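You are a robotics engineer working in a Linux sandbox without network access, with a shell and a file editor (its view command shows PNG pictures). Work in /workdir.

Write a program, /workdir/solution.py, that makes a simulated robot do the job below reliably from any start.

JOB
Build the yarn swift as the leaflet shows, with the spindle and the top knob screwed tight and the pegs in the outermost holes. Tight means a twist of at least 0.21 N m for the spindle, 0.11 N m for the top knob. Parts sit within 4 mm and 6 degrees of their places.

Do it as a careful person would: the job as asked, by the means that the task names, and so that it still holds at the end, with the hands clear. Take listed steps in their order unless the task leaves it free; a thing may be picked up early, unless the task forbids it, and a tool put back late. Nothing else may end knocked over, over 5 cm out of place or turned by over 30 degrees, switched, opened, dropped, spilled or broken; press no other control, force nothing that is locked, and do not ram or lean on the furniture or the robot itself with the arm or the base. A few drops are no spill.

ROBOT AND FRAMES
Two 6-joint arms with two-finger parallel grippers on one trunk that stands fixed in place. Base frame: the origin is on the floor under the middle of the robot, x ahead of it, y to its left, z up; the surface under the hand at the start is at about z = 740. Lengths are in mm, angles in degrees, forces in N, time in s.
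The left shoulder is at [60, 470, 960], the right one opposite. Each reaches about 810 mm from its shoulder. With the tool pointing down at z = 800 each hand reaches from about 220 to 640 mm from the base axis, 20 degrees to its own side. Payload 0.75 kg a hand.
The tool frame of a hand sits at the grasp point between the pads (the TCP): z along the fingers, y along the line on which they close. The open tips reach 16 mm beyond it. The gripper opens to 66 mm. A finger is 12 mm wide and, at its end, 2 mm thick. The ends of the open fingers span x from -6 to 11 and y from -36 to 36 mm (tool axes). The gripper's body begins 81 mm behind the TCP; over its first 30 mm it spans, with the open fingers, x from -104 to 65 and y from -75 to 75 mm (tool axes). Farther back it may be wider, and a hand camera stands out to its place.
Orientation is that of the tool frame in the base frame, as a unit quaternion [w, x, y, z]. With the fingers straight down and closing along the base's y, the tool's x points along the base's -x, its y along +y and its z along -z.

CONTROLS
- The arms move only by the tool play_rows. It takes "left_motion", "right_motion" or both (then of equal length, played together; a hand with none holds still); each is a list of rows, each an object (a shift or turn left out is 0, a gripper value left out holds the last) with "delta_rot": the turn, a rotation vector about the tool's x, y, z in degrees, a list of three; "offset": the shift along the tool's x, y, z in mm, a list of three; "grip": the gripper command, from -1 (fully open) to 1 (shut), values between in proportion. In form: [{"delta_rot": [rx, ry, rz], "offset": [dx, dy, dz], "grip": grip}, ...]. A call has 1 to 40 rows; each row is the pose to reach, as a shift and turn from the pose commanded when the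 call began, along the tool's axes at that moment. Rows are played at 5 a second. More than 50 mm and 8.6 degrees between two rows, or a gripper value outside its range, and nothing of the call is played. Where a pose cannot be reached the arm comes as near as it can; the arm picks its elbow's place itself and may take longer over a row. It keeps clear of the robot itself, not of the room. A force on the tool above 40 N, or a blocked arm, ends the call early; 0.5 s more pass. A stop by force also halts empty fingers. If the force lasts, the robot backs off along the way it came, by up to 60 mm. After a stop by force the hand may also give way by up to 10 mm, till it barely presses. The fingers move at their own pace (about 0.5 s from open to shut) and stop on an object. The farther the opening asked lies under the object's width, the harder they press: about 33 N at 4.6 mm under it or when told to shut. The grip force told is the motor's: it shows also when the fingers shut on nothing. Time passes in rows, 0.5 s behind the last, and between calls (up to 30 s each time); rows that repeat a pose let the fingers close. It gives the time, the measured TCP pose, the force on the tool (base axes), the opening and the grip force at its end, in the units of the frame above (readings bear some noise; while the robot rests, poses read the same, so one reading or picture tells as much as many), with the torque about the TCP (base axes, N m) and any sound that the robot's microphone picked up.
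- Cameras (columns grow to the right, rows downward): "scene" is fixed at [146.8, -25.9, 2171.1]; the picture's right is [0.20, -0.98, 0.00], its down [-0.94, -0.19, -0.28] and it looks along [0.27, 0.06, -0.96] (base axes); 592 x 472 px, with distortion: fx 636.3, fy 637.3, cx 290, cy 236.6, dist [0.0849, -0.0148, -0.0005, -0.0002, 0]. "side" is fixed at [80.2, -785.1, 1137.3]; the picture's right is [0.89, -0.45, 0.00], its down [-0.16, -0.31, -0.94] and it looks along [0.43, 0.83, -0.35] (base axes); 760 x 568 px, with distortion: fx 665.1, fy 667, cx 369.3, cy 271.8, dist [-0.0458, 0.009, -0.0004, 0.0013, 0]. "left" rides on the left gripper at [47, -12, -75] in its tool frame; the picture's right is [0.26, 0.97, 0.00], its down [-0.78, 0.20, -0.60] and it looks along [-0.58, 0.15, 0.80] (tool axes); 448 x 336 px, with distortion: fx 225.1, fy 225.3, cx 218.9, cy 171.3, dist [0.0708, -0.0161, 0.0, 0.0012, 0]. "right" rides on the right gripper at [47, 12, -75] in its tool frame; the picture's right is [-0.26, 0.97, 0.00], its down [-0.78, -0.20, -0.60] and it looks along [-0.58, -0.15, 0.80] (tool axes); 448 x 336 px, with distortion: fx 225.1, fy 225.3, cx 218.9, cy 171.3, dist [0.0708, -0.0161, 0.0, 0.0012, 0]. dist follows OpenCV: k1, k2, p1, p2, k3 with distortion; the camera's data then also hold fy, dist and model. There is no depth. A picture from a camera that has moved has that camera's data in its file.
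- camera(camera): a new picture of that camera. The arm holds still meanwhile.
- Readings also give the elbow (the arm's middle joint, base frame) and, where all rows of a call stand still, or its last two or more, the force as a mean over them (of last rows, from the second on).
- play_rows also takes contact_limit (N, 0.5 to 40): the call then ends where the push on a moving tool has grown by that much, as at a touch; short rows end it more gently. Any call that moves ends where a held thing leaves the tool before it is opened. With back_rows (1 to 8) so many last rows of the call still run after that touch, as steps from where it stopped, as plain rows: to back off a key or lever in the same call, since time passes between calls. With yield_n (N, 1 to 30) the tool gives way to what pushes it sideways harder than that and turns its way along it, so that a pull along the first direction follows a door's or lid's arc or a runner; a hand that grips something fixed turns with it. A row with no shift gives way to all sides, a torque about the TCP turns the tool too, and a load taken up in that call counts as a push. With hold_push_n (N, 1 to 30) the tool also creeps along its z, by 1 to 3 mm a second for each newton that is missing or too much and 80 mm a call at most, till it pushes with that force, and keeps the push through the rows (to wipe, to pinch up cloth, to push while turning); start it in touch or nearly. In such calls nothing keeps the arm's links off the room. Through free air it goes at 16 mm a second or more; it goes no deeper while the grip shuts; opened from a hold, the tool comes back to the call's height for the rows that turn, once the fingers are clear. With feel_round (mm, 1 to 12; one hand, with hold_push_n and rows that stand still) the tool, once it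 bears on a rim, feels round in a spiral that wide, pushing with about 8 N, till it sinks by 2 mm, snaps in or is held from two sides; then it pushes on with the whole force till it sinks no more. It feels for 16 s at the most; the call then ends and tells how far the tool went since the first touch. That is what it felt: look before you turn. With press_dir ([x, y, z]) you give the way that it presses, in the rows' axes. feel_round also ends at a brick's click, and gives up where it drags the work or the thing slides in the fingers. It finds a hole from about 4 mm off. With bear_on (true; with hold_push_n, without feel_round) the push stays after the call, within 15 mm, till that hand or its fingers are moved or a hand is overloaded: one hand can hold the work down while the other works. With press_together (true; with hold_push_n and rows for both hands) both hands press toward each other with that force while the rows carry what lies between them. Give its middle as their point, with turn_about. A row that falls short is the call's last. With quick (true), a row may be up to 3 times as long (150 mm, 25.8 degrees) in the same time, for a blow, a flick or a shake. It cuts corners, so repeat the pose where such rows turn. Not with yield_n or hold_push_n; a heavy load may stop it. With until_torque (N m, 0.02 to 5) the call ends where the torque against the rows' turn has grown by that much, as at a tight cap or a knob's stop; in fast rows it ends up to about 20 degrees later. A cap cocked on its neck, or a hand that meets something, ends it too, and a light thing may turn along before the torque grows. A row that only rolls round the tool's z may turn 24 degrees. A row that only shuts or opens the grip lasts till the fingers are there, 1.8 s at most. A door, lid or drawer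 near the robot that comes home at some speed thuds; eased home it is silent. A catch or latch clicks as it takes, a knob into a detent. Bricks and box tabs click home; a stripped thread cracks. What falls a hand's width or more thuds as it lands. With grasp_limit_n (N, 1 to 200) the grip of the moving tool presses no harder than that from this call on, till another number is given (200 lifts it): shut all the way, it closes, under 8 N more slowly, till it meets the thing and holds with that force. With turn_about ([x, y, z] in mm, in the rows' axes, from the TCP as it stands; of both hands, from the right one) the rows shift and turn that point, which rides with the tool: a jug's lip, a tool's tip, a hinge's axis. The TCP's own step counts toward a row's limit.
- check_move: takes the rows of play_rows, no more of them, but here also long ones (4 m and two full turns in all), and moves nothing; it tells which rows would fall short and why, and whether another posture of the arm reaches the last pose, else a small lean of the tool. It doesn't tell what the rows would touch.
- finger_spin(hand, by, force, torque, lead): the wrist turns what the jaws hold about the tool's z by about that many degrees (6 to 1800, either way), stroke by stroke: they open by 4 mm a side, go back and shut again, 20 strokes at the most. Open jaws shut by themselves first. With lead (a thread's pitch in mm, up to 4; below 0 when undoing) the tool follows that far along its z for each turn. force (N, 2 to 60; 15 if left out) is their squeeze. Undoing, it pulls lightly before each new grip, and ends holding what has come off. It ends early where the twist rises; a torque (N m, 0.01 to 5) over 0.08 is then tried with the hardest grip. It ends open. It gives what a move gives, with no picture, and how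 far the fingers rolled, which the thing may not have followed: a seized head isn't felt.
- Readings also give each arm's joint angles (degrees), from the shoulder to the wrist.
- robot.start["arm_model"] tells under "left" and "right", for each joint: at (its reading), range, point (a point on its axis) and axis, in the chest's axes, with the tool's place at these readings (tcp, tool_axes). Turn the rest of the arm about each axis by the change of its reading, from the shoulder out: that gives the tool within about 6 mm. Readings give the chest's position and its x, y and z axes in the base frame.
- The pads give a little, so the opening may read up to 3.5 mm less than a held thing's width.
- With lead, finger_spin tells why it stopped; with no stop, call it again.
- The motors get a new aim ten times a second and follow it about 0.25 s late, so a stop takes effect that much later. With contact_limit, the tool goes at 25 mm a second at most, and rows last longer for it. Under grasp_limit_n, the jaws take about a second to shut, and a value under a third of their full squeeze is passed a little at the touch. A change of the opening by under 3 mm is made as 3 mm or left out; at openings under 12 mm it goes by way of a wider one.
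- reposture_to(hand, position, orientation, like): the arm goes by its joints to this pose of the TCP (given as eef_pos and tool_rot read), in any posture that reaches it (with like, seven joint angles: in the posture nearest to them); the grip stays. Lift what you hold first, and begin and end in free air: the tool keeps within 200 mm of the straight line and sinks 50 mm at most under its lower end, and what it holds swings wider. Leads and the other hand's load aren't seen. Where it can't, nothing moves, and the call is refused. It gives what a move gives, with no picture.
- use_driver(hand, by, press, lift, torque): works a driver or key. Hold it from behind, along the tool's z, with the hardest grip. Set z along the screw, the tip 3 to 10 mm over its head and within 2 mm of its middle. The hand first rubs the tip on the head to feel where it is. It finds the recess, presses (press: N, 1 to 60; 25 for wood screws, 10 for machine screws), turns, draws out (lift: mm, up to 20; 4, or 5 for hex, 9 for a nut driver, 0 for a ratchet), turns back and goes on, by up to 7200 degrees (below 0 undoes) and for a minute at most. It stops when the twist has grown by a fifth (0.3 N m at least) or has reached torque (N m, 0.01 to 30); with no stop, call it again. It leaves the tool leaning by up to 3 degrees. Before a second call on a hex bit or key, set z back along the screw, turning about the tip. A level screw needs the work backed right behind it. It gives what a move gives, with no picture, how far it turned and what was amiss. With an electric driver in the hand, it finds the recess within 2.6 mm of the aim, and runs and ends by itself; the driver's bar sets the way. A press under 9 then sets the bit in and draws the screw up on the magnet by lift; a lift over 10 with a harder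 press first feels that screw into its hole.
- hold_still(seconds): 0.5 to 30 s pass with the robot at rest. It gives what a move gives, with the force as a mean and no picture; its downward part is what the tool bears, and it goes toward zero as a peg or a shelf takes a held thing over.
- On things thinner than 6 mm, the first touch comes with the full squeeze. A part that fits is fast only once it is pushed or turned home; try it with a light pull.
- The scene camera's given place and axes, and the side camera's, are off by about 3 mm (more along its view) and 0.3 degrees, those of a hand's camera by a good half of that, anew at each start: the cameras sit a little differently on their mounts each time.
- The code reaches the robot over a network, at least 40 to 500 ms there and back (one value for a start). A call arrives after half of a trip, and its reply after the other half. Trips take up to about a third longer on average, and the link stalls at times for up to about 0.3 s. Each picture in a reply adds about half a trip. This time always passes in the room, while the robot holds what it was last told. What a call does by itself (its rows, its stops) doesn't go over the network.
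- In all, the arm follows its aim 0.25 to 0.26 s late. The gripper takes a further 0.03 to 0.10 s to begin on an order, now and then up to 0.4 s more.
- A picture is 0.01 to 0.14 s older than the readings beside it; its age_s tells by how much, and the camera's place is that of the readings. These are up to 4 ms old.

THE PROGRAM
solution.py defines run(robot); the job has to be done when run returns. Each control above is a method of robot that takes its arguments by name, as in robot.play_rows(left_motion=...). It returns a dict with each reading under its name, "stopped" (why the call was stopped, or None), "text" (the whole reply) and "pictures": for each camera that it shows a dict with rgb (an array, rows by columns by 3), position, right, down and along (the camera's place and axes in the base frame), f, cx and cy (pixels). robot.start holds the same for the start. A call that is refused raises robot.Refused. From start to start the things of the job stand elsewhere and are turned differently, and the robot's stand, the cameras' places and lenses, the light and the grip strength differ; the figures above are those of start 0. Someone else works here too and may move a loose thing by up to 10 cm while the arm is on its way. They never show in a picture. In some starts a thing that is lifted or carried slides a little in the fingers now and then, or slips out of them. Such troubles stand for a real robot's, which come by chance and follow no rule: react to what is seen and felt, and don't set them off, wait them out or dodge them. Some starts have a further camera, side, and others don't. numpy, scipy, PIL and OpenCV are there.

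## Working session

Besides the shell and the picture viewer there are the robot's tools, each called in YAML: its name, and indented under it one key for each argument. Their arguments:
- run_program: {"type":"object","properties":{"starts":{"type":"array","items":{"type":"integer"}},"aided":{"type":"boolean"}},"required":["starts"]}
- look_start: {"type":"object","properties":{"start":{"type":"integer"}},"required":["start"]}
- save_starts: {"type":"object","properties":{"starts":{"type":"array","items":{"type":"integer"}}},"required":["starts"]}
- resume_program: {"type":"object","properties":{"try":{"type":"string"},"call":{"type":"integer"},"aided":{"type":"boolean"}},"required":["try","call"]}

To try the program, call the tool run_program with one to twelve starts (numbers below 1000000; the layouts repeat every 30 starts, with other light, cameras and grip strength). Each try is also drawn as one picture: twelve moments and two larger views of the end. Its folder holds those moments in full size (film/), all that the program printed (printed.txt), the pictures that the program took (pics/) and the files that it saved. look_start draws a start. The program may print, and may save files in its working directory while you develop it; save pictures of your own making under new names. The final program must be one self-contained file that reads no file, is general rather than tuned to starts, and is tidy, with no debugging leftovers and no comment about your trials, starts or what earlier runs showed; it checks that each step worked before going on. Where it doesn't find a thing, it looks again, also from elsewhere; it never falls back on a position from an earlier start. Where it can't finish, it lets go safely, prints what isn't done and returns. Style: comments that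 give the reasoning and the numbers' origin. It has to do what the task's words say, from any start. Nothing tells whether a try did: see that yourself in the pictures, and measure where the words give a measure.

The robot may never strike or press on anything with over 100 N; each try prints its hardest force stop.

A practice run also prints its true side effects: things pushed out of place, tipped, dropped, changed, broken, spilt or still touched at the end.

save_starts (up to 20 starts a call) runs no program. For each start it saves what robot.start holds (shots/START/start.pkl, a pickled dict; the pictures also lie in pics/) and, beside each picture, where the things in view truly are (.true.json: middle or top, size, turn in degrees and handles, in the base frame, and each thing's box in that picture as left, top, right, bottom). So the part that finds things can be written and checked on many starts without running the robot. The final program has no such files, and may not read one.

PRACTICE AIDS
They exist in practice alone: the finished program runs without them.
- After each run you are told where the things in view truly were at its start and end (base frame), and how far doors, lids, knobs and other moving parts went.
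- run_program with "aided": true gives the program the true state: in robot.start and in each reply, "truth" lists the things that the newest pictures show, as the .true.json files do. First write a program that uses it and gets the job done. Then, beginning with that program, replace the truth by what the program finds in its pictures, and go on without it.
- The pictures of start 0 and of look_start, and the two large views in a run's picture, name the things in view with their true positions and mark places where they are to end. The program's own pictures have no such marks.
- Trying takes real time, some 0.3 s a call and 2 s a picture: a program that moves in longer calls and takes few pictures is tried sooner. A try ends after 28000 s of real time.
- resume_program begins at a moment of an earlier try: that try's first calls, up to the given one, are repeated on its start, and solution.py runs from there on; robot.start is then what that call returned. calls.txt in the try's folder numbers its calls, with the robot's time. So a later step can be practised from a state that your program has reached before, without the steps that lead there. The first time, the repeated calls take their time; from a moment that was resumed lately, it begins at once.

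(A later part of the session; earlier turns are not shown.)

```bash
cd /workdir && cat src/a_geometry.py src/b_vision.py
```

```text
import collections
import contextlib
import functools
import itertools
import math

import cv2
import numpy as np
from scipy.spatial import ConvexHull
from scipy.spatial.transform import Rotation

# Lengths are in mm, angles in degrees, poses are 4 x 4 matrices in the base frame.

# ---------------------------------------------------------------- geometry

UP = np.array([0.0, 0.0, 1.0])
inverse = np.linalg.inv


def rot(vector):
    return cv2.Rodrigues(np.radians(np.asarray(vector, float)))[0]


def rotvec(matrix):
    return np.degrees(Rotation.from_matrix(matrix).as_rotvec())


def pose(place=(0, 0, 0), axes=np.eye(3)):
    result = np.eye(4)
    result[:3, :3], result[:3, 3] = axes, place
    return result


def spin(angle):
    return pose(axes=rot([0, 0, angle]))


def apply(T, points):
    return np.asarray(points, float) @ T[:3, :3].T + T[:3, 3]


def raised(T, height):
    return pose(UP * height) @ T


def nudge(T, step, about):
    """T shifted by step[:3] and turned by the rotation vector step[3:] about a point."""
    turn = rot(step[3:])
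    return pose(about + step[:3] - turn @ about, turn) @ T


def unit(v):
    return v / np.linalg.norm(v, axis=-1, keepdims=True)


def norm(v):
    return float(np.linalg.norm(v))


def first(option):
    return option[0]


def apart(A, B):
    return norm(A[:3, 3] - B[:3, 3]), norm(rotvec(A[:3, :3].T @ B[:3, :3]))


def between(A, B, share):
    return pose(A[:3, 3] + share * (B[:3, 3] - A[:3, 3]), A[:3, :3] @ rot(share * rotvec(A[:3, :3].T @ B[:3, :3])))


def heading(v):
    return math.degrees(math.atan2(v[1], v[0]))


def bearing(angle):
    return rot([0, 0, angle])[:, 0]


def wrap(angle, period=360):
    return (angle + period / 2) % period - period / 2


def tilt(T):
    return math.degrees(math.acos(np.clip(T[2, 2], -1, 1)))


TABLE, DARK, LIGHT, WHITE, BLACK, BLUE, BRASS, STEEL, HOLE, ROBOT = range(10)


class Solid:
    """A convex body of one material. One that is not `traced` only hides and obstructs."""

    def __init__(self, corners, material, traced=True):
        corners = np.array(corners, float)
        self.corners = corners[ConvexHull(corners).vertices]
        self.material, self.traced = material, traced
        hull = ConvexHull(self.corners)
        planes, face = np.unique(np.round(hull.equations, 5) + 0.0, axis=0, return_inverse=True)
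        face = face.ravel()
        self.normals, self.offsets = planes[:, :3], planes[:, 3]
        # Each edge: its two corners and the two faces that meet in it.
        self.edges = np.array([(tri[k - 1], tri[k - 2], face[i], face[near[k]])
                               for i, (tri, near) in enumerate(zip(hull.simplices, hull.neighbors))
                               for k in range(3) if face[i] < face[near[k]]])
        self.mid = (self.corners.min(0) + self.corners.max(0)) / 2
        self.radius = np.linalg.norm(self.corners - self.mid, axis=1).max()


def box(xs, ys, zs, material, traced=True):
    return Solid(list(itertools.product(xs, ys, zs)), material, traced)


def lathe(profile, material, x=0, traced=True):
    """A turned body about z, from (diameter, height) pairs."""
    angles = np.arange(24) * np.pi / 12
    return Solid([(x + d / 2 * math.cos(a), d / 2 * math.sin(a), z) for d, z in profile for a in angles],
                 material, traced)


def cylinder(diameter, z0, z1, material, x=0, traced=True):
    return lathe([(diameter, z0), (diameter, z1)], material, x, traced)


def hole(diameter, z, x=0):
    return cylinder(diameter, z - 0.02, z + 0.02, HOLE, x)


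def lap_bar(length, width, height, material, notch_up, peg_holes=()):
    """A bar with a half-lap notch, 1.6 mm wider than the bar, and a 9 mm hole in its middle."""
    ys, notch = (-width / 2, width / 2), width / 2 + 0.8
    zs = (0, height / 2) if notch_up else (height / 2, height)
    return ([box((-length / 2, -notch), ys, (0, height), material),
             box((notch, length / 2), ys, (0, height), material),
             box((-notch, notch), ys, zs, material), hole(9, zs[1])]
            + [hole(12.5, height, side * x) for x in peg_holes for side in (-1, 1)])


# The kit, measured in close hand-camera pictures. A part's origin is the middle of its underside.
PEG_HOLES = (115, 148, 181)
SHAPES = {
    "base bar": lap_bar(250, 44, 24, DARK, True),
    "foot bar": lap_bar(250, 44, 24, LIGHT, False),
    "dark arm": lap_bar(400, 34, 18, DARK, True, PEG_HOLES),
    "light arm": lap_bar(400, 34, 18, LIGHT, False, PEG_HOLES),
    "spindle": [lathe([(5.5, 0), (7.7, 3), (7.7, 18.6)], STEEL), cylinder(29.8, 18.6, 40.6, BRASS),
                lathe([(7.7, 40.6), (7.7, 103), (5, 106)], STEEL)],
    "spacer": [cylinder(26, 0, 20, BLACK)],
    "washer": [cylinder(32, 0, 8, WHITE), hole(9, 8)],
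    "knob": [cylinder(16, 0, 12, BRASS), cylinder(29.5, 12, 24, BLACK)],
    "peg": [cylinder(12, 0, 96, LIGHT), lathe([(12, 96), (19, 103.5), (19, 115), (14, 118)], LIGHT)],
    "peg block": [box((-95, 95), (-28, 28), (0, 30), BLUE)],
    "spindle block": [box((-35, 35), (-35, 35), (0, 28), BLUE), hole(10, 28)],
}
BARS = ("base bar", "foot bar", "dark arm", "light arm")
BLOCK_PEGS = (-72, -24, 24, 72)      # where the pegs stand along their block, 8 mm above the table
TABLE_Z = 740.0
ROD_TOP = 111                        # of the screwed-in spindle, over the table
# The section (x, z) of a leaflet on its stand, with 12 mm to spare; it leans back from its lower edge.
LEAFLET = ((-12, 0), (205, 0), (205, 277), (182, 277))


def finger_shape(side):
    """One finger, its pad in the plane y = 0, as triangulated in the hand camera's pictures."""
    blade = ([(x, side * y, 16) for x in (-1.4, 8.3) for y in (0, 2.2)]
             + [(x, side * y, -42) for x in (-20, 20.3) for y in (5.2, 26)])
    knuckle = [(22 + 9.2 * math.cos(a), side * y, -55 + 9.2 * math.sin(a))
               for a in np.radians(np.arange(0, 360, 45)) for y in (5.5, 23)]
    root = [(x, side * y, z) for x, z in ((-21, -42), (20, -42), (-28, -81), (20, -81)) for y in (5.5, 26)]
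    return [Solid(blade, ROBOT), Solid(knuckle, ROBOT, False), Solid(root, ROBOT, False)]


FINGERS = {side: finger_shape(side) for side in (-1, 1)}
# The gripper's body within the spans that its data give: the finger rails, the mount on the -x side,
# the hand camera on the +x side and the wrist.
HAND_BODY = [box((-38, 38), (-75, 75), (-125, -81), ROBOT, False),
             box((-104, -30), (-30, 30), (-160, -90), ROBOT, False),
             box((30, 65), (-26, 26), (-115, -70), ROBOT, False),
             box((-45, 45), (-45, 45), (-235, -120), ROBOT, False)]
ARM_LINK = box((-35, 35), (-35, 35), (-30, 335), ROBOT, False)
# The robot's deck overhangs the table's near edge; each shoulder stands on a turret.
DECK = [box((-350, 181), (-610, 610), (780, 835), ROBOT, False)] + [
    box((-15, 135), (y - 75, y + 75), (835, 990), ROBOT, False) for y in (-470, 470)]


class Bodies:
    """Posed solids, for clearance checks."""

    def __init__(self, items):
        items = [(s, T) for s, T in items if s.material != HOLE]
        self.corners = [apply(T, s.corners) for s, T in items]
        self.normals = [s.normals @ T[:3, :3].T for s, T in items]
        self.offsets = [s.offsets - n @ T[:3, 3] for (s, T), n in zip(items, self.normals)]
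        self.low = np.array([c.min(0) for c in self.corners]).reshape(-1, 3)
        self.high = np.array([c.max(0) for c in self.corners]).reshape(-1, 3)

    def gap(self, other, limit):
        """A lower bound, by separating faces, of the distance between two sets; `limit` at the most."""
        apart = np.maximum(self.low[:, None] - other.high, other.low - self.high[:, None]).max(2)
        for i, j in zip(*np.nonzero(apart < limit)):
            limit = min(limit, max(apart[i, j],
                                   (other.corners[j] @ self.normals[i].T + self.offsets[i]).min(0).max(),
                                   (self.corners[i] @ other.normals[j].T + other.offsets[j]).min(0).max()))
        return limit


# ---------------------------------------------------------------- pictures

# Each material's colour over the table's colour in the same picture (which cancels light and colour cast),
# the range that shade and highlight scale it by, and its scatter as a share of its brightness.
PALETTE = [(TABLE, (1.0, 1.0, 1.0), 0.3, 1.5, 0.035),
           (DARK, (0.92, 0.48, 0.34), 0.3, 1.4, 0.06),
           (DARK, (1.15, 0.72, 0.64), 0.8, 1.25, 0.04),       # with a sheen
           (LIGHT, (1.9, 1.45, 1.3), 0.45, 1.35, 0.04),
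           (WHITE, (2.05, 1.75, 2.0), 0.5, 1.3, 0.03),
           (BLACK, (0.3, 0.27, 0.28), 0.0, 2.1, 0.04),
           (BLUE, (0.42, 0.56, 1.3), 0.25, 1.5, 0.08),
           (BRASS, (1.25, 0.75, 0.28), 0.3, 1.9, 0.07)]
RIVALS = {LIGHT: [TABLE, DARK]}        # sheen on dark wood looks like light wood in shade
STRAY = 0.002                          # the likelihood of a colour that fits no material
TABLE_GREEN = np.array([118.0, 142.0, 118.0])


def is_green(colours):
    red, green, blue = np.moveaxis(colours.astype(np.float32), -1, 0)
    return (green > 1.06 * red) & (green > 1.02 * blue) & (green > 60) & (blue > 0.65 * green)


def table_colour(rgb):
    """The colour of the well-lit part of the green table."""
    colours = cv2.blur(rgb, (5, 5))[::3, ::3]
    colours = colours[is_green(colours)]
    if len(colours) < 100:
        return TABLE_GREEN
    return np.median(colours[colours[:, 1] >= np.percentile(colours[:, 1], 40)], 0)


def classify(rgb):
    """For each material, how likely it is to give each pixel's colour."""
    table, colour = table_colour(rgb), cv2.GaussianBlur(rgb.astype(np.float32), (0, 0), 0.6)
    likely = np.zeros((ROBOT + 1,) + rgb.shape[:2], np.float32)
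    for material, ratio, dimmest, brightest, scatter in PALETTE:
        typical = (table * ratio).astype(np.float32)
        # Where red is burnt out, the blue channel still tells the shade.
        shade = np.where(colour[..., 0] > 248, colour[..., 2] / typical[2], colour @ typical / (typical @ typical))
        shade = np.clip(shade, dimmest, brightest)
        miss = colour - np.minimum(shade[..., None] * typical, 255)
        spread = 2.5 + scatter * shade * norm(typical)
        likely[material] += (1 + (miss * miss).sum(-1) / spread ** 2 / 4) ** -3 / (20 * scatter) ** 2
    likely[ROBOT] = likely[BLACK]
    # Steel mirrors its surroundings: it is whatever has no colour of its own.
    likely[STEEL] = likely[WHITE] + likely[BLACK] + STRAY
    return likely


def sample(image, pixels):
    pixels = pixels.astype(np.float32)
    return cv2.remap(image, pixels[..., 0], pixels[..., 1], cv2.INTER_LINEAR, borderMode=cv2.BORDER_REPLICATE)


def camera_pose(picture):
    u, _, v = np.linalg.svd(np.array([picture["right"], picture["down"], picture["along"]], float).T)
    return pose(picture["position"], u @ v)


class View:
    """A picture, its lens, and the frame of the camera that took it."""

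    def __init__(self, picture, camera):
        self.camera, self.rgb = camera, np.ascontiguousarray(picture["rgb"])
        self.focal = np.array([picture["f"], picture.get("fy", picture["f"])])
        self.centre = np.array([picture["cx"], picture["cy"]])
        self.dist = np.array(picture.get("dist", np.zeros(5)), float)
        self.size = np.array(self.rgb.shape[1::-1])
        self.colour = self.rgb.astype(np.float32)
        self.grey, self.likely = self.colour.mean(2), classify(self.rgb)

    def chance(self, materials, rivals):
        """For each pixel, the chance that it shows one of the materials rather than a rival or something stray."""
        own = self.likely[list(materials)].sum(0)
        return own / (own + self.likely[list(rivals)].sum(0) + STRAY)

    def pixel(self, points):
        """Pixels of points given in the camera's frame."""
        x, y = np.moveaxis(points[..., :2] / np.maximum(points[..., 2:], 1e-3), -1, 0)
        k1, k2, p1, p2, k3 = self.dist
        r2 = np.minimum(x * x + y * y, 2.2)        # the lens polynomial holds only inside the picture
        gain = 1 + r2 * (k1 + r2 * (k2 + r2 * k3))
        return np.stack([x * gain + 2 * p1 * x * y + p2 * (r2 + 2 * x * x),
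                         y * gain + 2 * p2 * x * y + p1 * (r2 + 2 * y * y)], -1) * self.focal + self.centre

    def project(self, points):
        return self.pixel(apply(inverse(self.camera.pose), points))

    def shows(self, pixels):
        return ((pixels > 3) & (pixels < self.size - 4)).all(-1)

    def mask(self, items):
        """The pixels that posed solids cover."""
        image, to_camera = np.zeros(self.rgb.shape[:2], np.uint8), inverse(self.camera.pose)
        share = np.linspace(0, 1, 12)[:, None, None]
        for solid, T in items:
            corners = apply(to_camera @ T, solid.corners)
            points = (corners[solid.edges[:, 0]] * share + corners[solid.edges[:, 1]] * (1 - share)).reshape(-1, 3)
            points = points[points[:, 2] > 5]
            if len(points) > 2:
                cv2.fillConvexPoly(image, cv2.convexHull(np.round(self.pixel(points)).astype(np.int32)), 1)
        return image


def first_hits(items, rays):
    """For rays from the camera, the index of the first solid that each meets, or -1."""
    depth, hit, directions = np.full(len(rays), np.inf), np.full(len(rays), -1), unit(rays)
    for i, (solid, T) in enumerate(items):
        mid = apply(T, solid.mid)
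        near = mid @ mid - solid.radius ** 2
        k = np.nonzero(directions @ mid > math.sqrt(near))[0] if near > 0 else np.arange(len(rays))
        if len(k):
            normals = solid.normals @ T[:3, :3].T
            slope = rays[k] @ normals.T
            reach = (normals @ T[:3, 3] - solid.offsets) / np.where(np.abs(slope) < 1e-12, 1e-12, slope)
            enter = np.where(slope <= -1e-12, reach, 0).max(1)
            met = (enter < np.where(slope > -1e-12, reach, np.inf).min(1)) & (enter < depth[k])
            depth[k[met]], hit[k[met]] = enter[met], i
    return hit


class Outline:
    """Points 4 px apart on the visible edges at which a thing meets another material or its top meets its side."""

    def __init__(self, view, things, screens):
        camera = view.camera.pose
        to_camera = inverse(camera)
        items = [(s, to_camera @ T) for thing in things for s, T in thing.items()]
        owners = np.array([i for i, thing in enumerate(things) for _ in thing.solids])
        pieces = []
        for i, (solid, T) in enumerate(items):
            if solid.traced:
                faces = solid.edges[:, 2:]
                facing = (solid.normals @ inverse(T)[:3, 3] + solid.offsets > 0)[faces]
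                rise = (solid.normals @ (camera @ T)[2, :3])[faces]
                top, sharp = (rise > 0.7) & facing, (solid.normals[faces].prod(1).sum(1) < 0.5)
                crease = facing.all(1) & top.any(1) & sharp & (solid.material not in (HOLE, ROBOT, STEEL))
                k = crease | (facing[:, 0] != facing[:, 1])
                corners = apply(T, solid.corners)
                # A point on the inner side of each edge: the solid's middle, or for a crease that of its top.
                top_normal = solid.normals[faces[np.arange(len(faces)), top.argmax(1)]]
                mid = solid.corners.mean(0) - crease[:, None] * top_normal * (
                    (solid.corners.mean(0) - solid.corners[solid.edges[:, 0]]) * top_normal).sum(1)[:, None]
                pieces.append((corners[solid.edges[k, 0]], corners[solid.edges[k, 1]], np.full(k.sum(), i),
                               apply(T, mid[k]), crease[k], ~top.any(1)[k], rise[k].min(1) < -0.7))
        items += [(s, to_camera @ T) for s, T in screens]
        pieces = list(map(np.concatenate, zip(*pieces)))
        ahead = np.maximum(pieces[0][:, 2], pieces[1][:, 2]) > 16
        a, b, source, mid, crease, flank, bottom = (piece[ahead] for piece in pieces)
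        for end, other in ((a, b), (b, a)):            # cut the edges off 15 mm before the lens
            k = end[:, 2] < 15
            end[k] += (other[k] - end[k]) * ((15 - end[k, 2]) / (other[k, 2] - end[k, 2]))[:, None]
        length = np.linalg.norm(a[:, :2] / a[:, 2:] - b[:, :2] / b[:, 2:], axis=1) * view.focal[0] / 4
        count = np.where(length > 0.08, np.ceil(length), 0).astype(int)
        edge = np.repeat(np.arange(len(count)), count)
        along = (np.arange(len(edge)) - np.repeat(np.cumsum(count) - count, count) + 0.5) / count[edge]
        along = along * a[edge, 2] / (along * a[edge, 2] + (1 - along) * b[edge, 2])
        points = a[edge] + (b[edge] - a[edge]) * along[:, None]
        k = view.shows(view.pixel(points))
        points, edge = points[k], edge[k]
        # Rays just inside and outside the edge tell whether it can be seen, and against what.
        outward = unit(np.cross(a[edge], b[edge]))
        outward *= -np.sign((outward * mid[edge]).sum(1))[:, None] * points[:, 2:] / view.focal[0]
        rays = np.vstack([points + px * outward for px in (-0.7, 1.0, 2.5)])
        hits = first_hits(items, rays / rays[:, 2:]).reshape(3, -1)
        materials = np.array([s.material for s, _ in items] + [TABLE])
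        inner, outer = materials[source[edge]], materials[hits[1]]
        k = ((hits[0] == source[edge]) & (outer == materials[hits[2]]) & (outer != ROBOT)
             & np.where(crease[edge], hits[2] == source[edge], inner != outer) & ~((inner == ROBOT) & (outer == BLACK)))
        points, edge, outward, self.inner, self.outer = points[k], edge[k], outward[k], inner[k], outer[k]
        self.pixels = view.pixel(points)
        normals = unit(view.pixel(points + 0.01 * unit(b[edge] - a[edge])) - self.pixels) @ [[0, -1], [1, 0]]
        self.normals = normals * np.sign((normals * (view.pixel(points + outward) - self.pixels)).sum(1))[:, None]
        gain = np.stack([((view.pixel(points + 0.01 * axis) - self.pixels) * self.normals).sum(1) * 100
                         for axis in np.eye(3)], 1) @ camera[:3, :3].T
        # How far each point moves across its edge, in px, for a twist about the base frame's origin.
        self.lever = np.c_[gain, np.radians(np.cross(apply(camera, points), gain))]
        self.owner, self.flank = owners[source[edge]], flank[edge]
        # Contact shadows blur a thing's lower edges, and light may leave a crease faint: both count less.
        self.share = (length / np.maximum(count, 1) * np.where(bottom, 0.3, np.where(crease, 0.7, 1)))[edge]

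    def inside(self, view, pixels):
        """For a row of pixels at each point, the chance that they lie on the edge's inner side."""
        chance = np.zeros(pixels.shape[:2], np.float32)
        for material, rival, flank in set(zip(self.inner, self.outer, self.flank)):
            k = (self.inner == material) & (self.outer == rival) & (self.flank == flank)
            if material in (HOLE, rival):
                grey = sample(view.grey, pixels[k])
                dim = np.clip((0.87 - grey / (np.percentile(grey, 80, axis=1)[:, None] + 1)) / 0.3, 0, 1)
                chance[k] = dim if material == HOLE else (1 - dim) * sample(view.chance([material], [TABLE]), pixels[k])
            else:
                # A side in shade loses its colour.
                shades = {DARK, BLACK} if flank and rival not in (DARK, BLACK) and material != BLACK else set()
                chance[k] = sample(view.chance({material} | shades, [rival]), pixels[k])
        return chance

    def best_shift(self, view, chosen, reach):
        """The shift in the picture that lays the chosen points best on their edges, and its score."""
        steps = np.arange(-reach, reach + 1, 2.0)
        shifts = np.stack(np.meshgrid(steps, steps), -1).reshape(-1, 2)
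        inner, outer = (self.inside(view, (self.pixels + px * self.normals)[:, None] + shifts) for px in (-2.5, 2.5))
        score = (self.share * chosen * (self.inner != HOLE)) @ (inner * (1 - outer))
        score /= 1 + 0.3 * (shifts ** 2).sum(1) / reach ** 2
        return shifts[score.argmax()], score.max()

    def measure(self, view, reach):
        """How far outward, within `reach` px, the picture has each edge, and how clear it is (0 to 1)."""
        steps = np.arange(-reach - 3, reach + 3.01, 0.5)
        pixels = self.pixels[:, None] + self.normals[:, None] * steps[None, :, None]
        along = 0.8 * (self.normals @ [[0, -1], [1, 0]])[:, None]
        colour = (sample(view.colour, pixels + along) + sample(view.colour, pixels - along)) / 2
        chance, n, rows = self.inside(view, pixels), len(steps) - 12, np.arange(len(pixels))
        inner, outer = (sum(chance[:, first + i:first + i + n] for i in range(5)) / 5 for first in (0, 8))
        match, steps = inner * (1 - outer), steps[6:6 + n]
        slope = np.linalg.norm(colour[:, 7:7 + n] - colour[:, 5:5 + n], axis=2)
        best = (match * np.sqrt(slope) / (1 + (steps / reach) ** 2)).argmax(1)
        # The middle of the colour's change, 2 px to either side, places the edge to a fraction of a pixel.
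        profile = np.stack([colour[rows, best + i] for i in range(2, 11)], 1)
        change = profile[:, -1] - profile[:, 0]
        rise = np.maximum((np.diff(profile, axis=1) * change[:, None]).sum(2), 0) ** 2
        offset = steps[best] + rise @ (np.arange(8) * 0.5 - 1.75) / (rise.sum(1) + 1e-9)
        contrast = np.linalg.norm(change, axis=1)
        return offset, np.clip((match[rows, best] - 0.15) / 0.4, 0, 1) * np.clip((contrast - 6) / 20, 0, 1)


class Plan:
    """A picture redrawn as a plan of a part of the table, to search it for shapes."""

    def __init__(self, view, low, high, screens, cell):
        self.view, self.cell = view, cell
        xs, ys = (np.arange(a, b, cell) for a, b in zip(low, high))
        self.cells = np.stack(np.meshgrid(xs, ys, indexing="ij"), -1)
        self.open = 1 - cv2.dilate(view.mask(screens), np.ones((3, 3))).astype(np.float32)

    def layer(self, image, height):
        """The image as it falls on a level plane, and which of its cells are in view."""
        points = np.dstack([self.cells, np.full(self.cells.shape[:2], TABLE_Z + height)])
        pixels = self.view.project(points)
        seen = (sample(self.open, pixels) * self.view.shows(pixels)).astype(np.float32)
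        return sample(image, pixels) * seen, seen

    def patches(self, image, least, bridge=1):
        """Outlines of the patches, of `least` mm^2 or more, where an image is over a half; gaps of `bridge` cells close."""
        mask = (self.layer(image.astype(np.float32), 0)[0] > 0.5).astype(np.uint8)
        mask = cv2.morphologyEx(mask, cv2.MORPH_CLOSE, np.ones((bridge, bridge)))
        mask = cv2.morphologyEx(mask, cv2.MORPH_OPEN, np.ones((bridge + 2, bridge + 2)))
        return [self.cells[line[:, 0, 1], line[:, 0, 0]].astype(np.float32)
                for line in cv2.findContours(mask, cv2.RETR_EXTERNAL, cv2.CHAIN_APPROX_SIMPLE)[0]
                if cv2.contourArea(line) * self.cell ** 2 >= least]

    def search(self, solids, rest, period, count):
        """The best poses, with scores up to 1, for solids that lie on the table in the attitude `rest`."""
        solids = [s for s in solids if s.traced and s.material != HOLE]
        corners = [apply(rest, s.corners) for s in solids]
        extent = max(np.linalg.norm(c[:, :2], axis=1).max() for c in corners)
        half = int((extent + 16) / self.cell) + 2
        height = 0.75 * max(c[:, 2].max() for c in corners)
        materials = {s.material for s in solids}
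        layers = {m: self.layer(self.view.chance([m], RIVALS.get(m, [TABLE])), height)[0] for m in materials}
        table, seen = self.layer(self.view.chance([TABLE], [BLACK]), height)
        best, best_yaw = np.zeros(seen.shape), np.zeros(seen.shape)
        discs = [cv2.getStructuringElement(cv2.MORPH_ELLIPSE, (2 * round(r / self.cell) + 1,) * 2) for r in (5, 14)]

        def means(kernel, *images):
            # Hidden cells count as a weak vote against, so that a half hidden part still scores.
            sums = [cv2.filter2D(image, -1, kernel, borderType=cv2.BORDER_CONSTANT) for image in (seen, *images)]
            return [total / (0.8 * sums[0] + 0.2 * kernel.sum()) for total in sums[1:]]

        # The step in yaw moves the shape's ends by 10 mm.
        for yaw in np.linspace(0, period, int(math.radians(period) * extent / 10) + 1, endpoint=False):
            masks = {m: np.zeros((2 * half + 1,) * 2, np.float32) for m in materials}
            for solid, points in zip(solids, corners):
                cells = apply(spin(yaw), points)[:, 1::-1] / self.cell + half
                cv2.fillConvexPoly(masks[solid.material], cv2.convexHull(np.round(cells * 16).astype(np.int32)), 1, 8, 4)
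            near, far = (cv2.dilate(sum(masks.values()), disc) > 0 for disc in discs)
            around, *spilt = means((far & ~near).astype(np.float32), table, *layers.values())
            contrasts = [np.maximum(means(masks[m], layers[m])[0] - outside, 0) for m, outside in zip(layers, spilt)]
            score = np.prod(contrasts, 0) ** (1 / len(contrasts)) * np.clip(around / 0.4, 0, 1)
            best_yaw[score > best] = yaw
            best = np.maximum(best, score)
        found = []
        for _ in range(count):
            i, j = np.unravel_index(best.argmax(), best.shape)
            found.append((best[i, j], pose([*self.cells[i, j], TABLE_Z]) @ spin(best_yaw[i, j]) @ rest))
            best[np.linalg.norm(self.cells - self.cells[i, j], axis=2) < max(22, extent / 2)] = 0
        return found
```

```bash
cd /workdir && cat src/c_world.py
```

```text
# ---------------------------------------------------------------- what is known

class Belief:
    """One Kalman filter over every uncertain pose: parts, cameras and the arms' own errors."""

    def __init__(self):
        self.cov, self.frames = np.zeros((0, 0)), []

    def enter(self, frame, sigma):
        n = len(self.cov)
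        self.cov = np.pad(self.cov, (0, len(sigma)))
        frame.belief, frame.slot = self, slice(n, n + len(sigma))
        self.frames.append(frame)
        frame.forget(sigma)

    def fit(self, view, things, screens, reaches, sought=(), search=0):
        """Lay the things' outlines on the picture's edges and update all frames by what that takes.

        The `sought` things are first looked for up to `search` px away. Each thing learns how much of
        its outline should show (`expected`), how much of that was found within 1.3 px (`seen`), and
        whether its holes are missing (`blank`), as they are where a bar has slid along itself.
        """
        # Blur and shade bias a thing's edges all alike: in this picture it may seem 0.3 px shifted or swollen.
        n, m = len(self.cov), len(self.cov) + 3 * len(things)
        prior = np.eye(m) / 0.3 ** 2
        prior[:n, :n] = np.linalg.inv(self.cov + 1e-8 * np.eye(n))
        total, trusted = np.zeros(m), np.ones(len(things))
        for thing in things:
            thing.seen, thing.expected, thing.blank = 0.0, 0.0, False
        for reach in ([None] if search else []) + list(reaches):
            outline = Outline(view, things, screens)
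            if not len(outline.owner):
                return
            if reach is None:
                weight = np.array([thing in sought for thing in things])[outline.owner]
                offset = outline.normals @ outline.best_shift(view, weight, search)[0]
            else:
                offset, weight = outline.measure(view, reach)
            rows, camera = np.zeros((len(offset), m)), view.camera.twists()
            for i in set(outline.owner):
                k = outline.owner == i
                rows[k, :n] = outline.lever[k] @ (things[i].twists() - camera)
                rows[k, n + 3 * i:n + 3 * i + 3] = np.c_[outline.normals[k], outline.inner[k] != HOLE]
            # Neighbouring points err alike, so each counts as if good to 1 px; strays are weighted down.
            weight, step = weight * outline.share, np.zeros(m)
            for scale in (1.0, 0.5, 0.3, 0.2):
                miss = offset - rows @ step
                w = weight * trusted[outline.owner] / (1 + (miss / max(0.6, scale * (reach or 100))) ** 2) ** 2
                information = prior + rows.T @ (rows * w[:, None])
                step = np.linalg.solve(information, rows.T @ (w * offset) - prior @ total)
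            total[:n] += step[:n]
            for frame in self.frames:
                frame.correct(step[frame.slot])
            close = weight * (np.abs(offset - rows @ step) < 1.3)
            for i, thing in enumerate(things):
                k = outline.owner == i
                holes = k & (outline.inner == HOLE)
                thing.seen, thing.expected = close[k].sum(), outline.share[k].sum()
                thing.blank = close[holes].sum() < 0.25 * (outline.share[holes].sum() - 3)
                if reach and reach <= 5 and thing.support < 0.25:
                    trusted[i] = 0         # it is not where it was thought to be and must not pull the rest
        cov = np.linalg.inv(information)[:n, :n]
        self.cov = (cov + cov.T) / 2

    def save(self):
        return self.cov.copy(), [(frame, frame.parent, frame.state.copy(), frame.known) for frame in self.frames]

    def restore(self, saved):
        self.cov = saved[0].copy()
        for frame, parent, state, known in saved[1]:
            frame.parent, frame.state, frame.known = parent, state.copy(), known


class Frame:
    """A pose relative to a parent frame; its errors are shifts and turns along the parent's axes."""
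    mid, known = np.zeros(3), False

    def __init__(self, belief, parent, state, sigma):
        self.parent, self.state = parent, state
        belief.enter(self, sigma)

    @property
    def pose(self):
        return self.parent.pose @ self.state if self.parent else self.state

    @property
    def place(self):
        return self.pose[:3, 3]

    @property
    def centre(self):
        return apply(self.pose, self.mid)

    def forget(self, sigma):
        self.belief.cov[self.slot] = self.belief.cov[:, self.slot] = 0
        self.doubt(sigma)

    def doubt(self, sigma):
        self.belief.cov[self.slot, self.slot] += np.diag(np.square(sigma))

    def attach(self, parent, world_pose, sigma):
        self.parent, self.state = parent, inverse(parent.pose) @ world_pose if parent else world_pose
        self.forget(sigma)

    def correct(self, step):
        self.state = nudge(self.state, step, apply(self.state, self.mid))

    def twists(self):
        """The twist about the base frame's origin that each error in the filter gives this frame."""
        result = self.parent.twists() if self.parent else np.zeros((6, len(self.belief.cov)))
        axes = self.parent.pose[:3, :3].T if self.parent else np.eye(3)
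        result[:, self.slot] = np.hstack([shifts(axes), turns(axes, self.centre)])
        return result


def shifts(axes):
    return np.vstack([np.transpose(axes), np.zeros((3, len(axes)))])


def turns(axes, points):
    return np.vstack([np.radians(np.cross(points, axes)).T, np.transpose(axes)])


class Thing(Frame):
    def __init__(self, belief, kind, solids=None):
        super().__init__(belief, None, np.eye(4), np.zeros(6))
        self.kind, self.solids = kind, solids or SHAPES[kind]
        corners = np.vstack([s.corners for s in self.solids])
        self.mid = (corners.min(0) + corners.max(0)) / 2
        self.reach = np.linalg.norm(corners - self.mid, axis=1).max()
        self.seen, self.expected, self.blank = 0.0, 0.0, False
        self.seated = self.tight = False

    @property
    def support(self):
        return self.seen / (self.expected + 1e-9)

    @property
    def root(self):
        return self.parent.root if isinstance(self.parent, Thing) else self

    def items(self, at=None):
        T = self.pose if at is None else at
        return [(solid, T) for solid in self.solids]

    def lay(self, world_pose, doubt):
        """It rests on the table, its place good to `doubt` mm; on its side it may also tip a little."""
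        tip = 0.02 if abs(world_pose[2, 2]) > 0.9 else 1.5
        self.attach(None, world_pose, [doubt, doubt, 0.05 + tip / 3, tip, tip, min(math.degrees(doubt / self.reach), 10)])
        self.known = True
```

```bash
cd /workdir && cat src/d_arm.py src/e_cell.py
```

```text
# ---------------------------------------------------------------- arms

class Trouble(Exception):
    """A step did not come out as planned."""


JOINTS = [0, 1, 3, 4, 5, 6]           # of the seven readings; the third is a dummy
# Narrower than the joints' ranges: room for the lag, and away from the stretched elbow and straight wrist.
JOINT_LOW = np.array([-150, -80, 26, -130, 9, -165])
JOINT_HIGH = np.array([150, 68.7, 160, 130, 120, 165])
STIFFNESS = np.array([5, 5, 5, 1, 1, 0.18])       # N m a degree, from force readings against the lag
FULL_OPENING = 66.0
ROW_MM, ROW_DEGREES = 42, 7.6          # a little under the limits between two rows


def read_pose(reply, side):
    w, x, y, z = reply[side + "_tool_rot"]
    return pose(reply[side + "_eef_pos"], Rotation.from_quat([x, y, z, w]).as_matrix())


class Arm(Frame):
    """An arm as its readings and commands have it, and, as a frame, where its tool truly is.

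    The two differ by errors that the filter learns from the hand camera: six joint zeros (the tool is
    said to be 2 to 6 degrees off), the shoulder's place and tilt, two link lengths and three joints' sag.
    """
    ERRORS = [1.5, 0.7, 0.7, 3.5, 2.0, 3.5] + [3.0] * 3 + [0.15] * 2 + [1.0] * 2 + [0.1, 0.2, 0.4]

    def __init__(self, belief, start, side):
        super().__init__(belief, None, np.zeros(len(self.ERRORS)), self.ERRORS)
        model = start["arm_model"][side]
        points = np.array(model["point"]) + start["chest position"]
        self.side, self.shoulder, self.sense = side, points[1], round(model["axis"][0][2])
        upper = points[3] - points[1]
        self.lengths = norm(upper), norm(points[5] - points[3]), norm(np.subtract(model["tcp"], model["point"][5]))
        self.crank = math.degrees(math.atan2(upper @ np.cross(model["axis"][1], UP), upper[2])) - model["at"][1]
        self.read(start)
        self.command = read_pose(start, side)
        # A joint comes to rest short of its command by an offset (sag) and, against its way, by a dead
        # band (friction). These first values, from small steps to and fro, are refined after each move.
        self.lag = np.array([[0, -0.3, 0.1, -0.1, -0.2, 0], [0.28, 0.68, 0.42, 0.17, 0.15, 0.3]]).T
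        self.lag_cov = np.tile(np.diag([0.5 ** 2, 0.06 ** 2]), (6, 1, 1))
        # The tool trembles a little about the modelled pose; each picture has its own share of that.
        self.tool = Frame(belief, self, np.eye(4), np.zeros(6))
        self.mount = inverse(self.command) @ camera_pose(start["pictures"][side])
        self.camera = Frame(belief, self.tool, self.mount, [1.7] * 3 + [0.25] * 3)
        self.fingers = {s: Thing(belief, "finger", FINGERS[s]) for s in FINGERS}
        self.held = self.grip = self.origin = None
        self.parked, self.pictures = False, 1

    def read(self, reply):
        rough = np.array(reply[self.side + "_joint angles"])[JOINTS]
        fine = self.solve(read_pose(reply, self.side))      # the pose is read more finely than the joints
        self.joints = fine if fine is not None and np.abs(fine - rough).max() < 1 else rough
        self.opening = reply[self.side + "_grip_width"]

    def chain(self, q):
        """The tool's pose, and a point and the axis of each joint."""
        turn = rot(UP * self.sense * q[0])
        upper, fore = turn @ rot([0, q[1] + self.crank, 0]), turn @ rot([0, q[1] + q[2], 0])
        roll = fore @ rot(UP * self.sense * q[3])
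        axes = roll @ rot([0, q[4], 0]) @ rot(UP * self.sense * q[5])
        elbow = self.shoulder + upper[:, 2] * self.lengths[0]
        wrist = elbow + fore[:, 2] * self.lengths[1]
        return (pose(wrist + axes[:, 2] * self.lengths[2], axes),
                np.array([self.shoulder, self.shoulder, elbow, wrist, wrist, wrist]),
                np.array([UP * self.sense, turn[:, 1], turn[:, 1], fore[:, 2] * self.sense, roll[:, 1],
                          axes[:, 2] * self.sense]))

    def solve(self, T):
        """The joint angles of `chain` for a pose, elbow up, or None where it is out of reach."""
        upper, fore, hand = self.lengths
        wrist = T[:3, 3] - hand * T[:3, 2] - self.shoulder
        span = norm(wrist)
        if not 50 < span < upper + fore:
            return None
        slope = math.degrees(math.acos(wrist[2] / span))
        first, second = (math.degrees(math.acos((a * a + span * span - b * b) / (2 * a * span)))
                         for a, b in ((upper, fore), (fore, upper)))
        M = (rot(UP * heading(wrist)) @ rot([0, slope + second, 0])).T @ T[:3, :3]
        return np.array([self.sense * heading(wrist), slope - first - self.crank, first + second + self.crank,
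                         self.sense * heading(M[:, 2]), tilt(M), self.sense * heading([-M[2, 0], M[2, 1]])])

    def truth(self, q):
        """The tool's true pose at joint readings q, and the twist that each of the arm's errors gives it."""
        T, points, axes = self.chain(q + self.state[:6])
        hinges = turns(axes, points)
        # Sag goes with the moment (N m) of about 10 N at the hand, which is most of the load.
        moments = (np.cross(T[:3, 3] - 100 * T[:3, 2] - points, -UP / 100) * axes).sum(1)
        basis = np.hstack([hinges, shifts(np.eye(3)), turns(np.eye(3)[:2], self.shoulder),
                           shifts(unit(np.diff(points[1:4], axis=0))), (hinges * moments)[:, [1, 2, 4]]])
        return nudge(T, basis[:, 6:] @ self.state[6:], np.zeros(3)), basis

    @property
    def pose(self):
        return self.truth(self.joints)[0]

    def twists(self):
        result = np.zeros((6, len(self.belief.cov)))
        result[:, self.slot] = self.truth(self.joints)[1]
        return result

    def correct(self, step):
        self.state = self.state + step

    def reach(self, T, spare=-3.0):
        """The joint readings that truly put the tool at T, or None if that is not `spare` degrees within range."""
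        aim = T
        for _ in range(2):
            q = self.solve(aim)
            if q is None:
                return None
            aim = aim @ inverse(self.truth(q - self.state[:6])[0]) @ T
        q = self.solve(aim)
        if q is None:
            return None
        q = q - self.state[:6]
        return q if ((q > JOINT_LOW + spare) & (q < JOINT_HIGH - spare)).all() else None

    def pressing(self, q, force):
        """Joint readings past q by as much as makes the soft joints press straight down with a force."""
        T, points, axes = self.chain(q)
        return q + (np.cross(T[:3, 3] - points, -UP * force / 1000) * axes).sum(1) / STIFFNESS

    def lifted(self, q, height):
        """Joint readings like q with the tool as near to `height` as reach allows, and never lower."""
        T = self.chain(q)[0]
        wrist = T[:3, 3] - self.lengths[2] * T[:3, 2] - self.shoulder
        goal = wrist + UP * max(0, height - T[2, 3])
        longest = max(norm(wrist), sum(self.lengths[:2]) - 25)
        goal[:2] *= min(1, math.sqrt(longest ** 2 - goal[2] ** 2) / norm(goal[:2]))
        return np.clip(self.solve(pose(goal - wrist) @ T), JOINT_LOW, JOINT_HIGH)

    def rows(self, corners, pace):
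        """Joint readings from corner to corner at a share of the rows' limits, easing in and out."""
        path = []
        for a, b in zip(corners, corners[1:]):
            poses = [self.chain(a + (b - a) * share)[0] for share in np.linspace(0, 1, 9)]
            mm, degrees = 8 * np.max([apart(A, B) for A, B in zip(poses, poses[1:])], 0)
            count = math.ceil(max(mm / ROW_MM, degrees / ROW_DEGREES) / pace)
            if count:
                speed = np.minimum(np.minimum(np.arange(count + 2), np.arange(count + 2)[::-1]) + 1, 3)
                path += [a + (b - a) * share for share in np.cumsum(speed) / speed.sum()]
        return path or [corners[-1]]

    def load(self):
        return self.held.items(self.held.state) if self.held else []

    def finger_items(self, T, opening):
        return [(solid, T @ pose([0, side * opening / 2, 0])) for side in FINGERS for solid in FINGERS[side]]

    def hand_items(self, T, opening):
        return self.finger_items(T, opening) + [(solid, T) for solid in HAND_BODY]

    def link_items(self, q):
        _, points, axes = self.chain(q)
        return [(ARM_LINK, pose(a, np.c_[np.cross(axes[1], unit(b - a)), axes[1], unit(b - a)]))
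                for a, b in zip(points[1:3], points[2:4])]

    def items(self):
        return self.hand_items(self.pose, self.opening) + self.link_items(self.joints)

    def commands(self, path):
        """Commanded poses for a path of joint readings, with the lag added, and each joint's last way."""
        way, last, poses = np.zeros(6), self.joints, []
        for q in path:
            way, last = np.where(np.abs(q - last) > 0.03, np.sign(q - last), way), q
            poses.append(self.chain(q + self.lag[:, 0] + self.lag[:, 1] * way)[0])
        return poses, way

    def learn_lag(self, way, travel):
        """Refine each joint's lag from a free move; its offset drifts as the posture changes."""
        commanded = self.solve(self.command)
        if commanded is None or np.abs(commanded - self.joints).max() > 6:
            return self.resync()
        self.lag_cov[:, 0, 0] += 0.05 ** 2 + (0.008 * travel) ** 2
        for i in np.nonzero(way)[0]:
            row = np.array([1, way[i]])
            gain = self.lag_cov[i] @ row / (row @ self.lag_cov[i] @ row + 0.15 ** 2)
            self.lag[i] += gain * (commanded[i] - self.joints[i] - row @ self.lag[i])
            self.lag_cov[i] -= np.outer(gain, row @ self.lag_cov[i])
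        self.lag[:, 1] = np.clip(self.lag[:, 1], 0.05, 1.5)

    def resync(self):
        """After a stop, the commanded pose is the measured one."""
        self.command = self.chain(self.joints)[0]
        self.lag_cov[:, 0, 0] += 0.5 ** 2


# ---------------------------------------------------------------- looking and moving

STILL = np.eye(4)
DECK_ITEMS = [(solid, STILL) for solid in DECK]


def tool_pose(place, yaw, lean=0.0):
    """The tool with its camera toward `yaw` + 180, its fingers leaning toward `yaw`."""
    return pose(place, rot(UP * yaw) @ rot([0, 180 - lean, 0]))


def grip_for(opening):
    return float(np.clip(1 - 2 * opening / FULL_OPENING, -1, 1))


class Cell:
    """The robot, its cameras and the things on the table."""

    def __init__(self, robot):
        self.robot, self.belief = robot, Belief()
        self.arms = [Arm(self.belief, robot.start, side) for side in ("left", "right")]
        self.left, self.right = self.arms
        self.cameras = {name: Frame(self.belief, None, camera_pose(picture), [3.5] * 3 + [0.3] * 3)
                        for name, picture in robot.start["pictures"].items() if name in ("scene", "side")}
        self.things, self.leaflets, self.clutter = [], [], []

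    def other(self, arm):
        return self.right if arm is self.left else self.left

    def call(self, control, **arguments):
        try:
            reply = getattr(self.robot, control)(**arguments)
        except self.robot.Refused as refusal:
            raise Trouble("a call was refused: %s" % refusal)
        if control != "camera":
            for arm in self.arms:
                arm.read(reply)
        return reply

    def known(self):
        return [thing for thing in self.things if thing.known]

    def view(self, name):
        picture = self.call("camera", camera=name)["pictures"][name]
        if name in self.cameras:
            return View(picture, self.cameras[name])
        arm = self.left if name == "left" else self.right
        # The camera's place, with its mount averaged over all pictures, is a steadier reading of the tool's.
        arm.pictures += 1
        arm.mount = between(arm.mount, inverse(arm.chain(arm.joints)[0]) @ camera_pose(picture), 1 / arm.pictures)
        arm.joints = arm.solve(camera_pose(picture) @ inverse(arm.mount))
        arm.tool.attach(arm, arm.pose, [0.3] * 3 + [0.1] * 3)
        return View(picture, arm.camera)

    def screens(self, view):
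        """What can hide a part in a picture."""
        items = DECK_ITEMS + self.leaflets
        for arm in self.arms:
            items += arm.finger_items(arm.tool.pose, arm.opening) if view.camera is arm.camera else arm.items()
        return items

    def play(self, arm, commands, grip=None, **options):
        """Play commanded poses as rows, with more between them where a step is too long; returns the last reply."""
        poses = []
        for last, T in zip([arm.command] + commands, commands):
            mm, degrees = apart(last, T)
            count = int(max(mm / 48, degrees / 8.4)) + 1
            poses += [between(last, T, i / count) for i in range(1, count)] + [T]
        for i in range(0, len(poses), 40):
            steps = [inverse(arm.command) @ T for T in poses[i:i + 40]]
            rows = [{"offset": D[:3, 3].tolist(), "delta_rot": rotvec(D[:3, :3]).tolist()} for D in steps]
            if grip is not None:
                rows[0]["grip"] = grip
            reply = self.call("play_rows", **{arm.side + "_motion": rows}, **options)
            arm.command = poses[i:i + 40][-1]
            if reply["stopped"]:
                arm.resync()
                break
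        return reply

    def follow(self, arm, path, grip=None, free=True, **options):
        """Move along joint readings, one to a row; a move through free air teaches the joints' lag."""
        commands, way = arm.commands(path)
        travel = np.abs(path[-1] - arm.joints)[:5].max()
        reply = self.play(arm, commands, grip, **options)
        if free and not reply["stopped"]:
            arm.learn_lag(way, travel)
        return reply

    def standing(self, ignore=()):
        """All solids that no hand holds, the robot's arms apart."""
        things = [thing for thing in self.known() if thing not in ignore and all(thing is not a.held for a in self.arms)]
        return DECK_ITEMS + self.leaflets + self.clutter + [item for thing in things for item in thing.items()]

    def room(self, arm, q, opening, load, obstacles, limit, table=True):
        """The clearance of the hand, forearm and load (solids posed in the tool's frame) at joint readings q."""
        T = arm.chain(q + arm.state[:6])[0]
        moving = Bodies(arm.hand_items(T, opening) + arm.link_items(q)[1:] + [(s, T @ at) for s, at in load])
        return moving.gap(obstacles, min(limit, moving.low[:, 2].min() - TABLE_Z) if table else limit)

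    def route(self, arm, goal, opening):
        """Joint readings, one to a row, to `goal`: straight in the joints, else by way of raised poses."""
        obstacles, load, margin = Bodies(self.standing() + self.other(arm).items()), arm.load(), 30
        ends = [max(1.0, self.room(arm, q, opening, load, obstacles, margin)) for q in (arm.joints, goal)]
        best = (-np.inf, None)
        for height in (0, 60, 130, 200, 270):
            corners = [arm.joints] + [arm.lifted(q, TABLE_Z + 100 + height) for q in (arm.joints, goal) if height] + [goal]
            path = arm.rows(corners, 0.6 if load else 1.0)
            places = np.array([arm.chain(q)[0][:3, 3] for q in [arm.joints] + path])
            # Near its ends a path may come as close to things as the ends themselves do.
            need = np.min([0.7 * end + 0.15 * np.linalg.norm(places[1:] - place, axis=1)
                           for end, place in zip(ends, places[[0, -1]])], 0).clip(0, margin)
            worst = min(self.room(arm, q, opening, load, obstacles, margin) / n for q, n in zip(path, need))
            if worst >= 1:
                return path
            best = max(best, (worst, path), key=first)
        if best[0] < 0.4:
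            raise Trouble("no clear way for the %s hand" % arm.side)
        return best[1]

    def travel(self, arm, T, opening=None):
        goal = arm.reach(T)
        if goal is None:
            raise Trouble("a pose is out of the %s hand's reach" % arm.side)
        path = self.route(arm, goal, max(arm.opening, opening or 0))
        arm.parked = False
        self.expect_free(self.follow(arm, path, grip_for(opening) if opening else None))

    def expect_free(self, reply):
        if reply["stopped"]:
            raise Trouble("a move was stopped: %s" % reply["stopped"])

    def line(self, arm, T, step):
        """Joint readings that take the tool straight to T, `step` mm to a row."""
        start = arm.pose
        mm, degrees = apart(start, T)
        count = int(max(mm / step, degrees / 5)) + 1
        path = [arm.reach(between(start, T, (i + 1) / count)) for i in range(count)]
        if any(q is None for q in path):
            raise Trouble("a line leaves the %s hand's reach" % arm.side)
        return path

    def glide(self, arm, T, step=15, within=None, free=True):
        """Move straight to T and, if asked, correct what friction has left till it is `within` so many mm."""
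        for _ in range(4):
            self.expect_free(self.follow(arm, self.line(arm, T, step), free=free))
            mm, degrees = apart(arm.pose, T)
            if within is None or max(mm, degrees) < within:
                break

    def press(self, arm, force):
        """Bear straight down with a force; with none, the joints are left slack within their friction."""
        self.expect_free(self.follow(arm, [arm.pressing(arm.joints, force)], free=False))

    def park(self, arm):
        """Draw the arm in beside its shoulder, out of the cameras' and the other arm's way."""
        if not arm.parked:
            outward = np.sign(arm.shoulder[1])
            self.travel(arm, tool_pose(arm.shoulder + [210, outward * 170, 110], outward * 39))
            arm.parked = True
```

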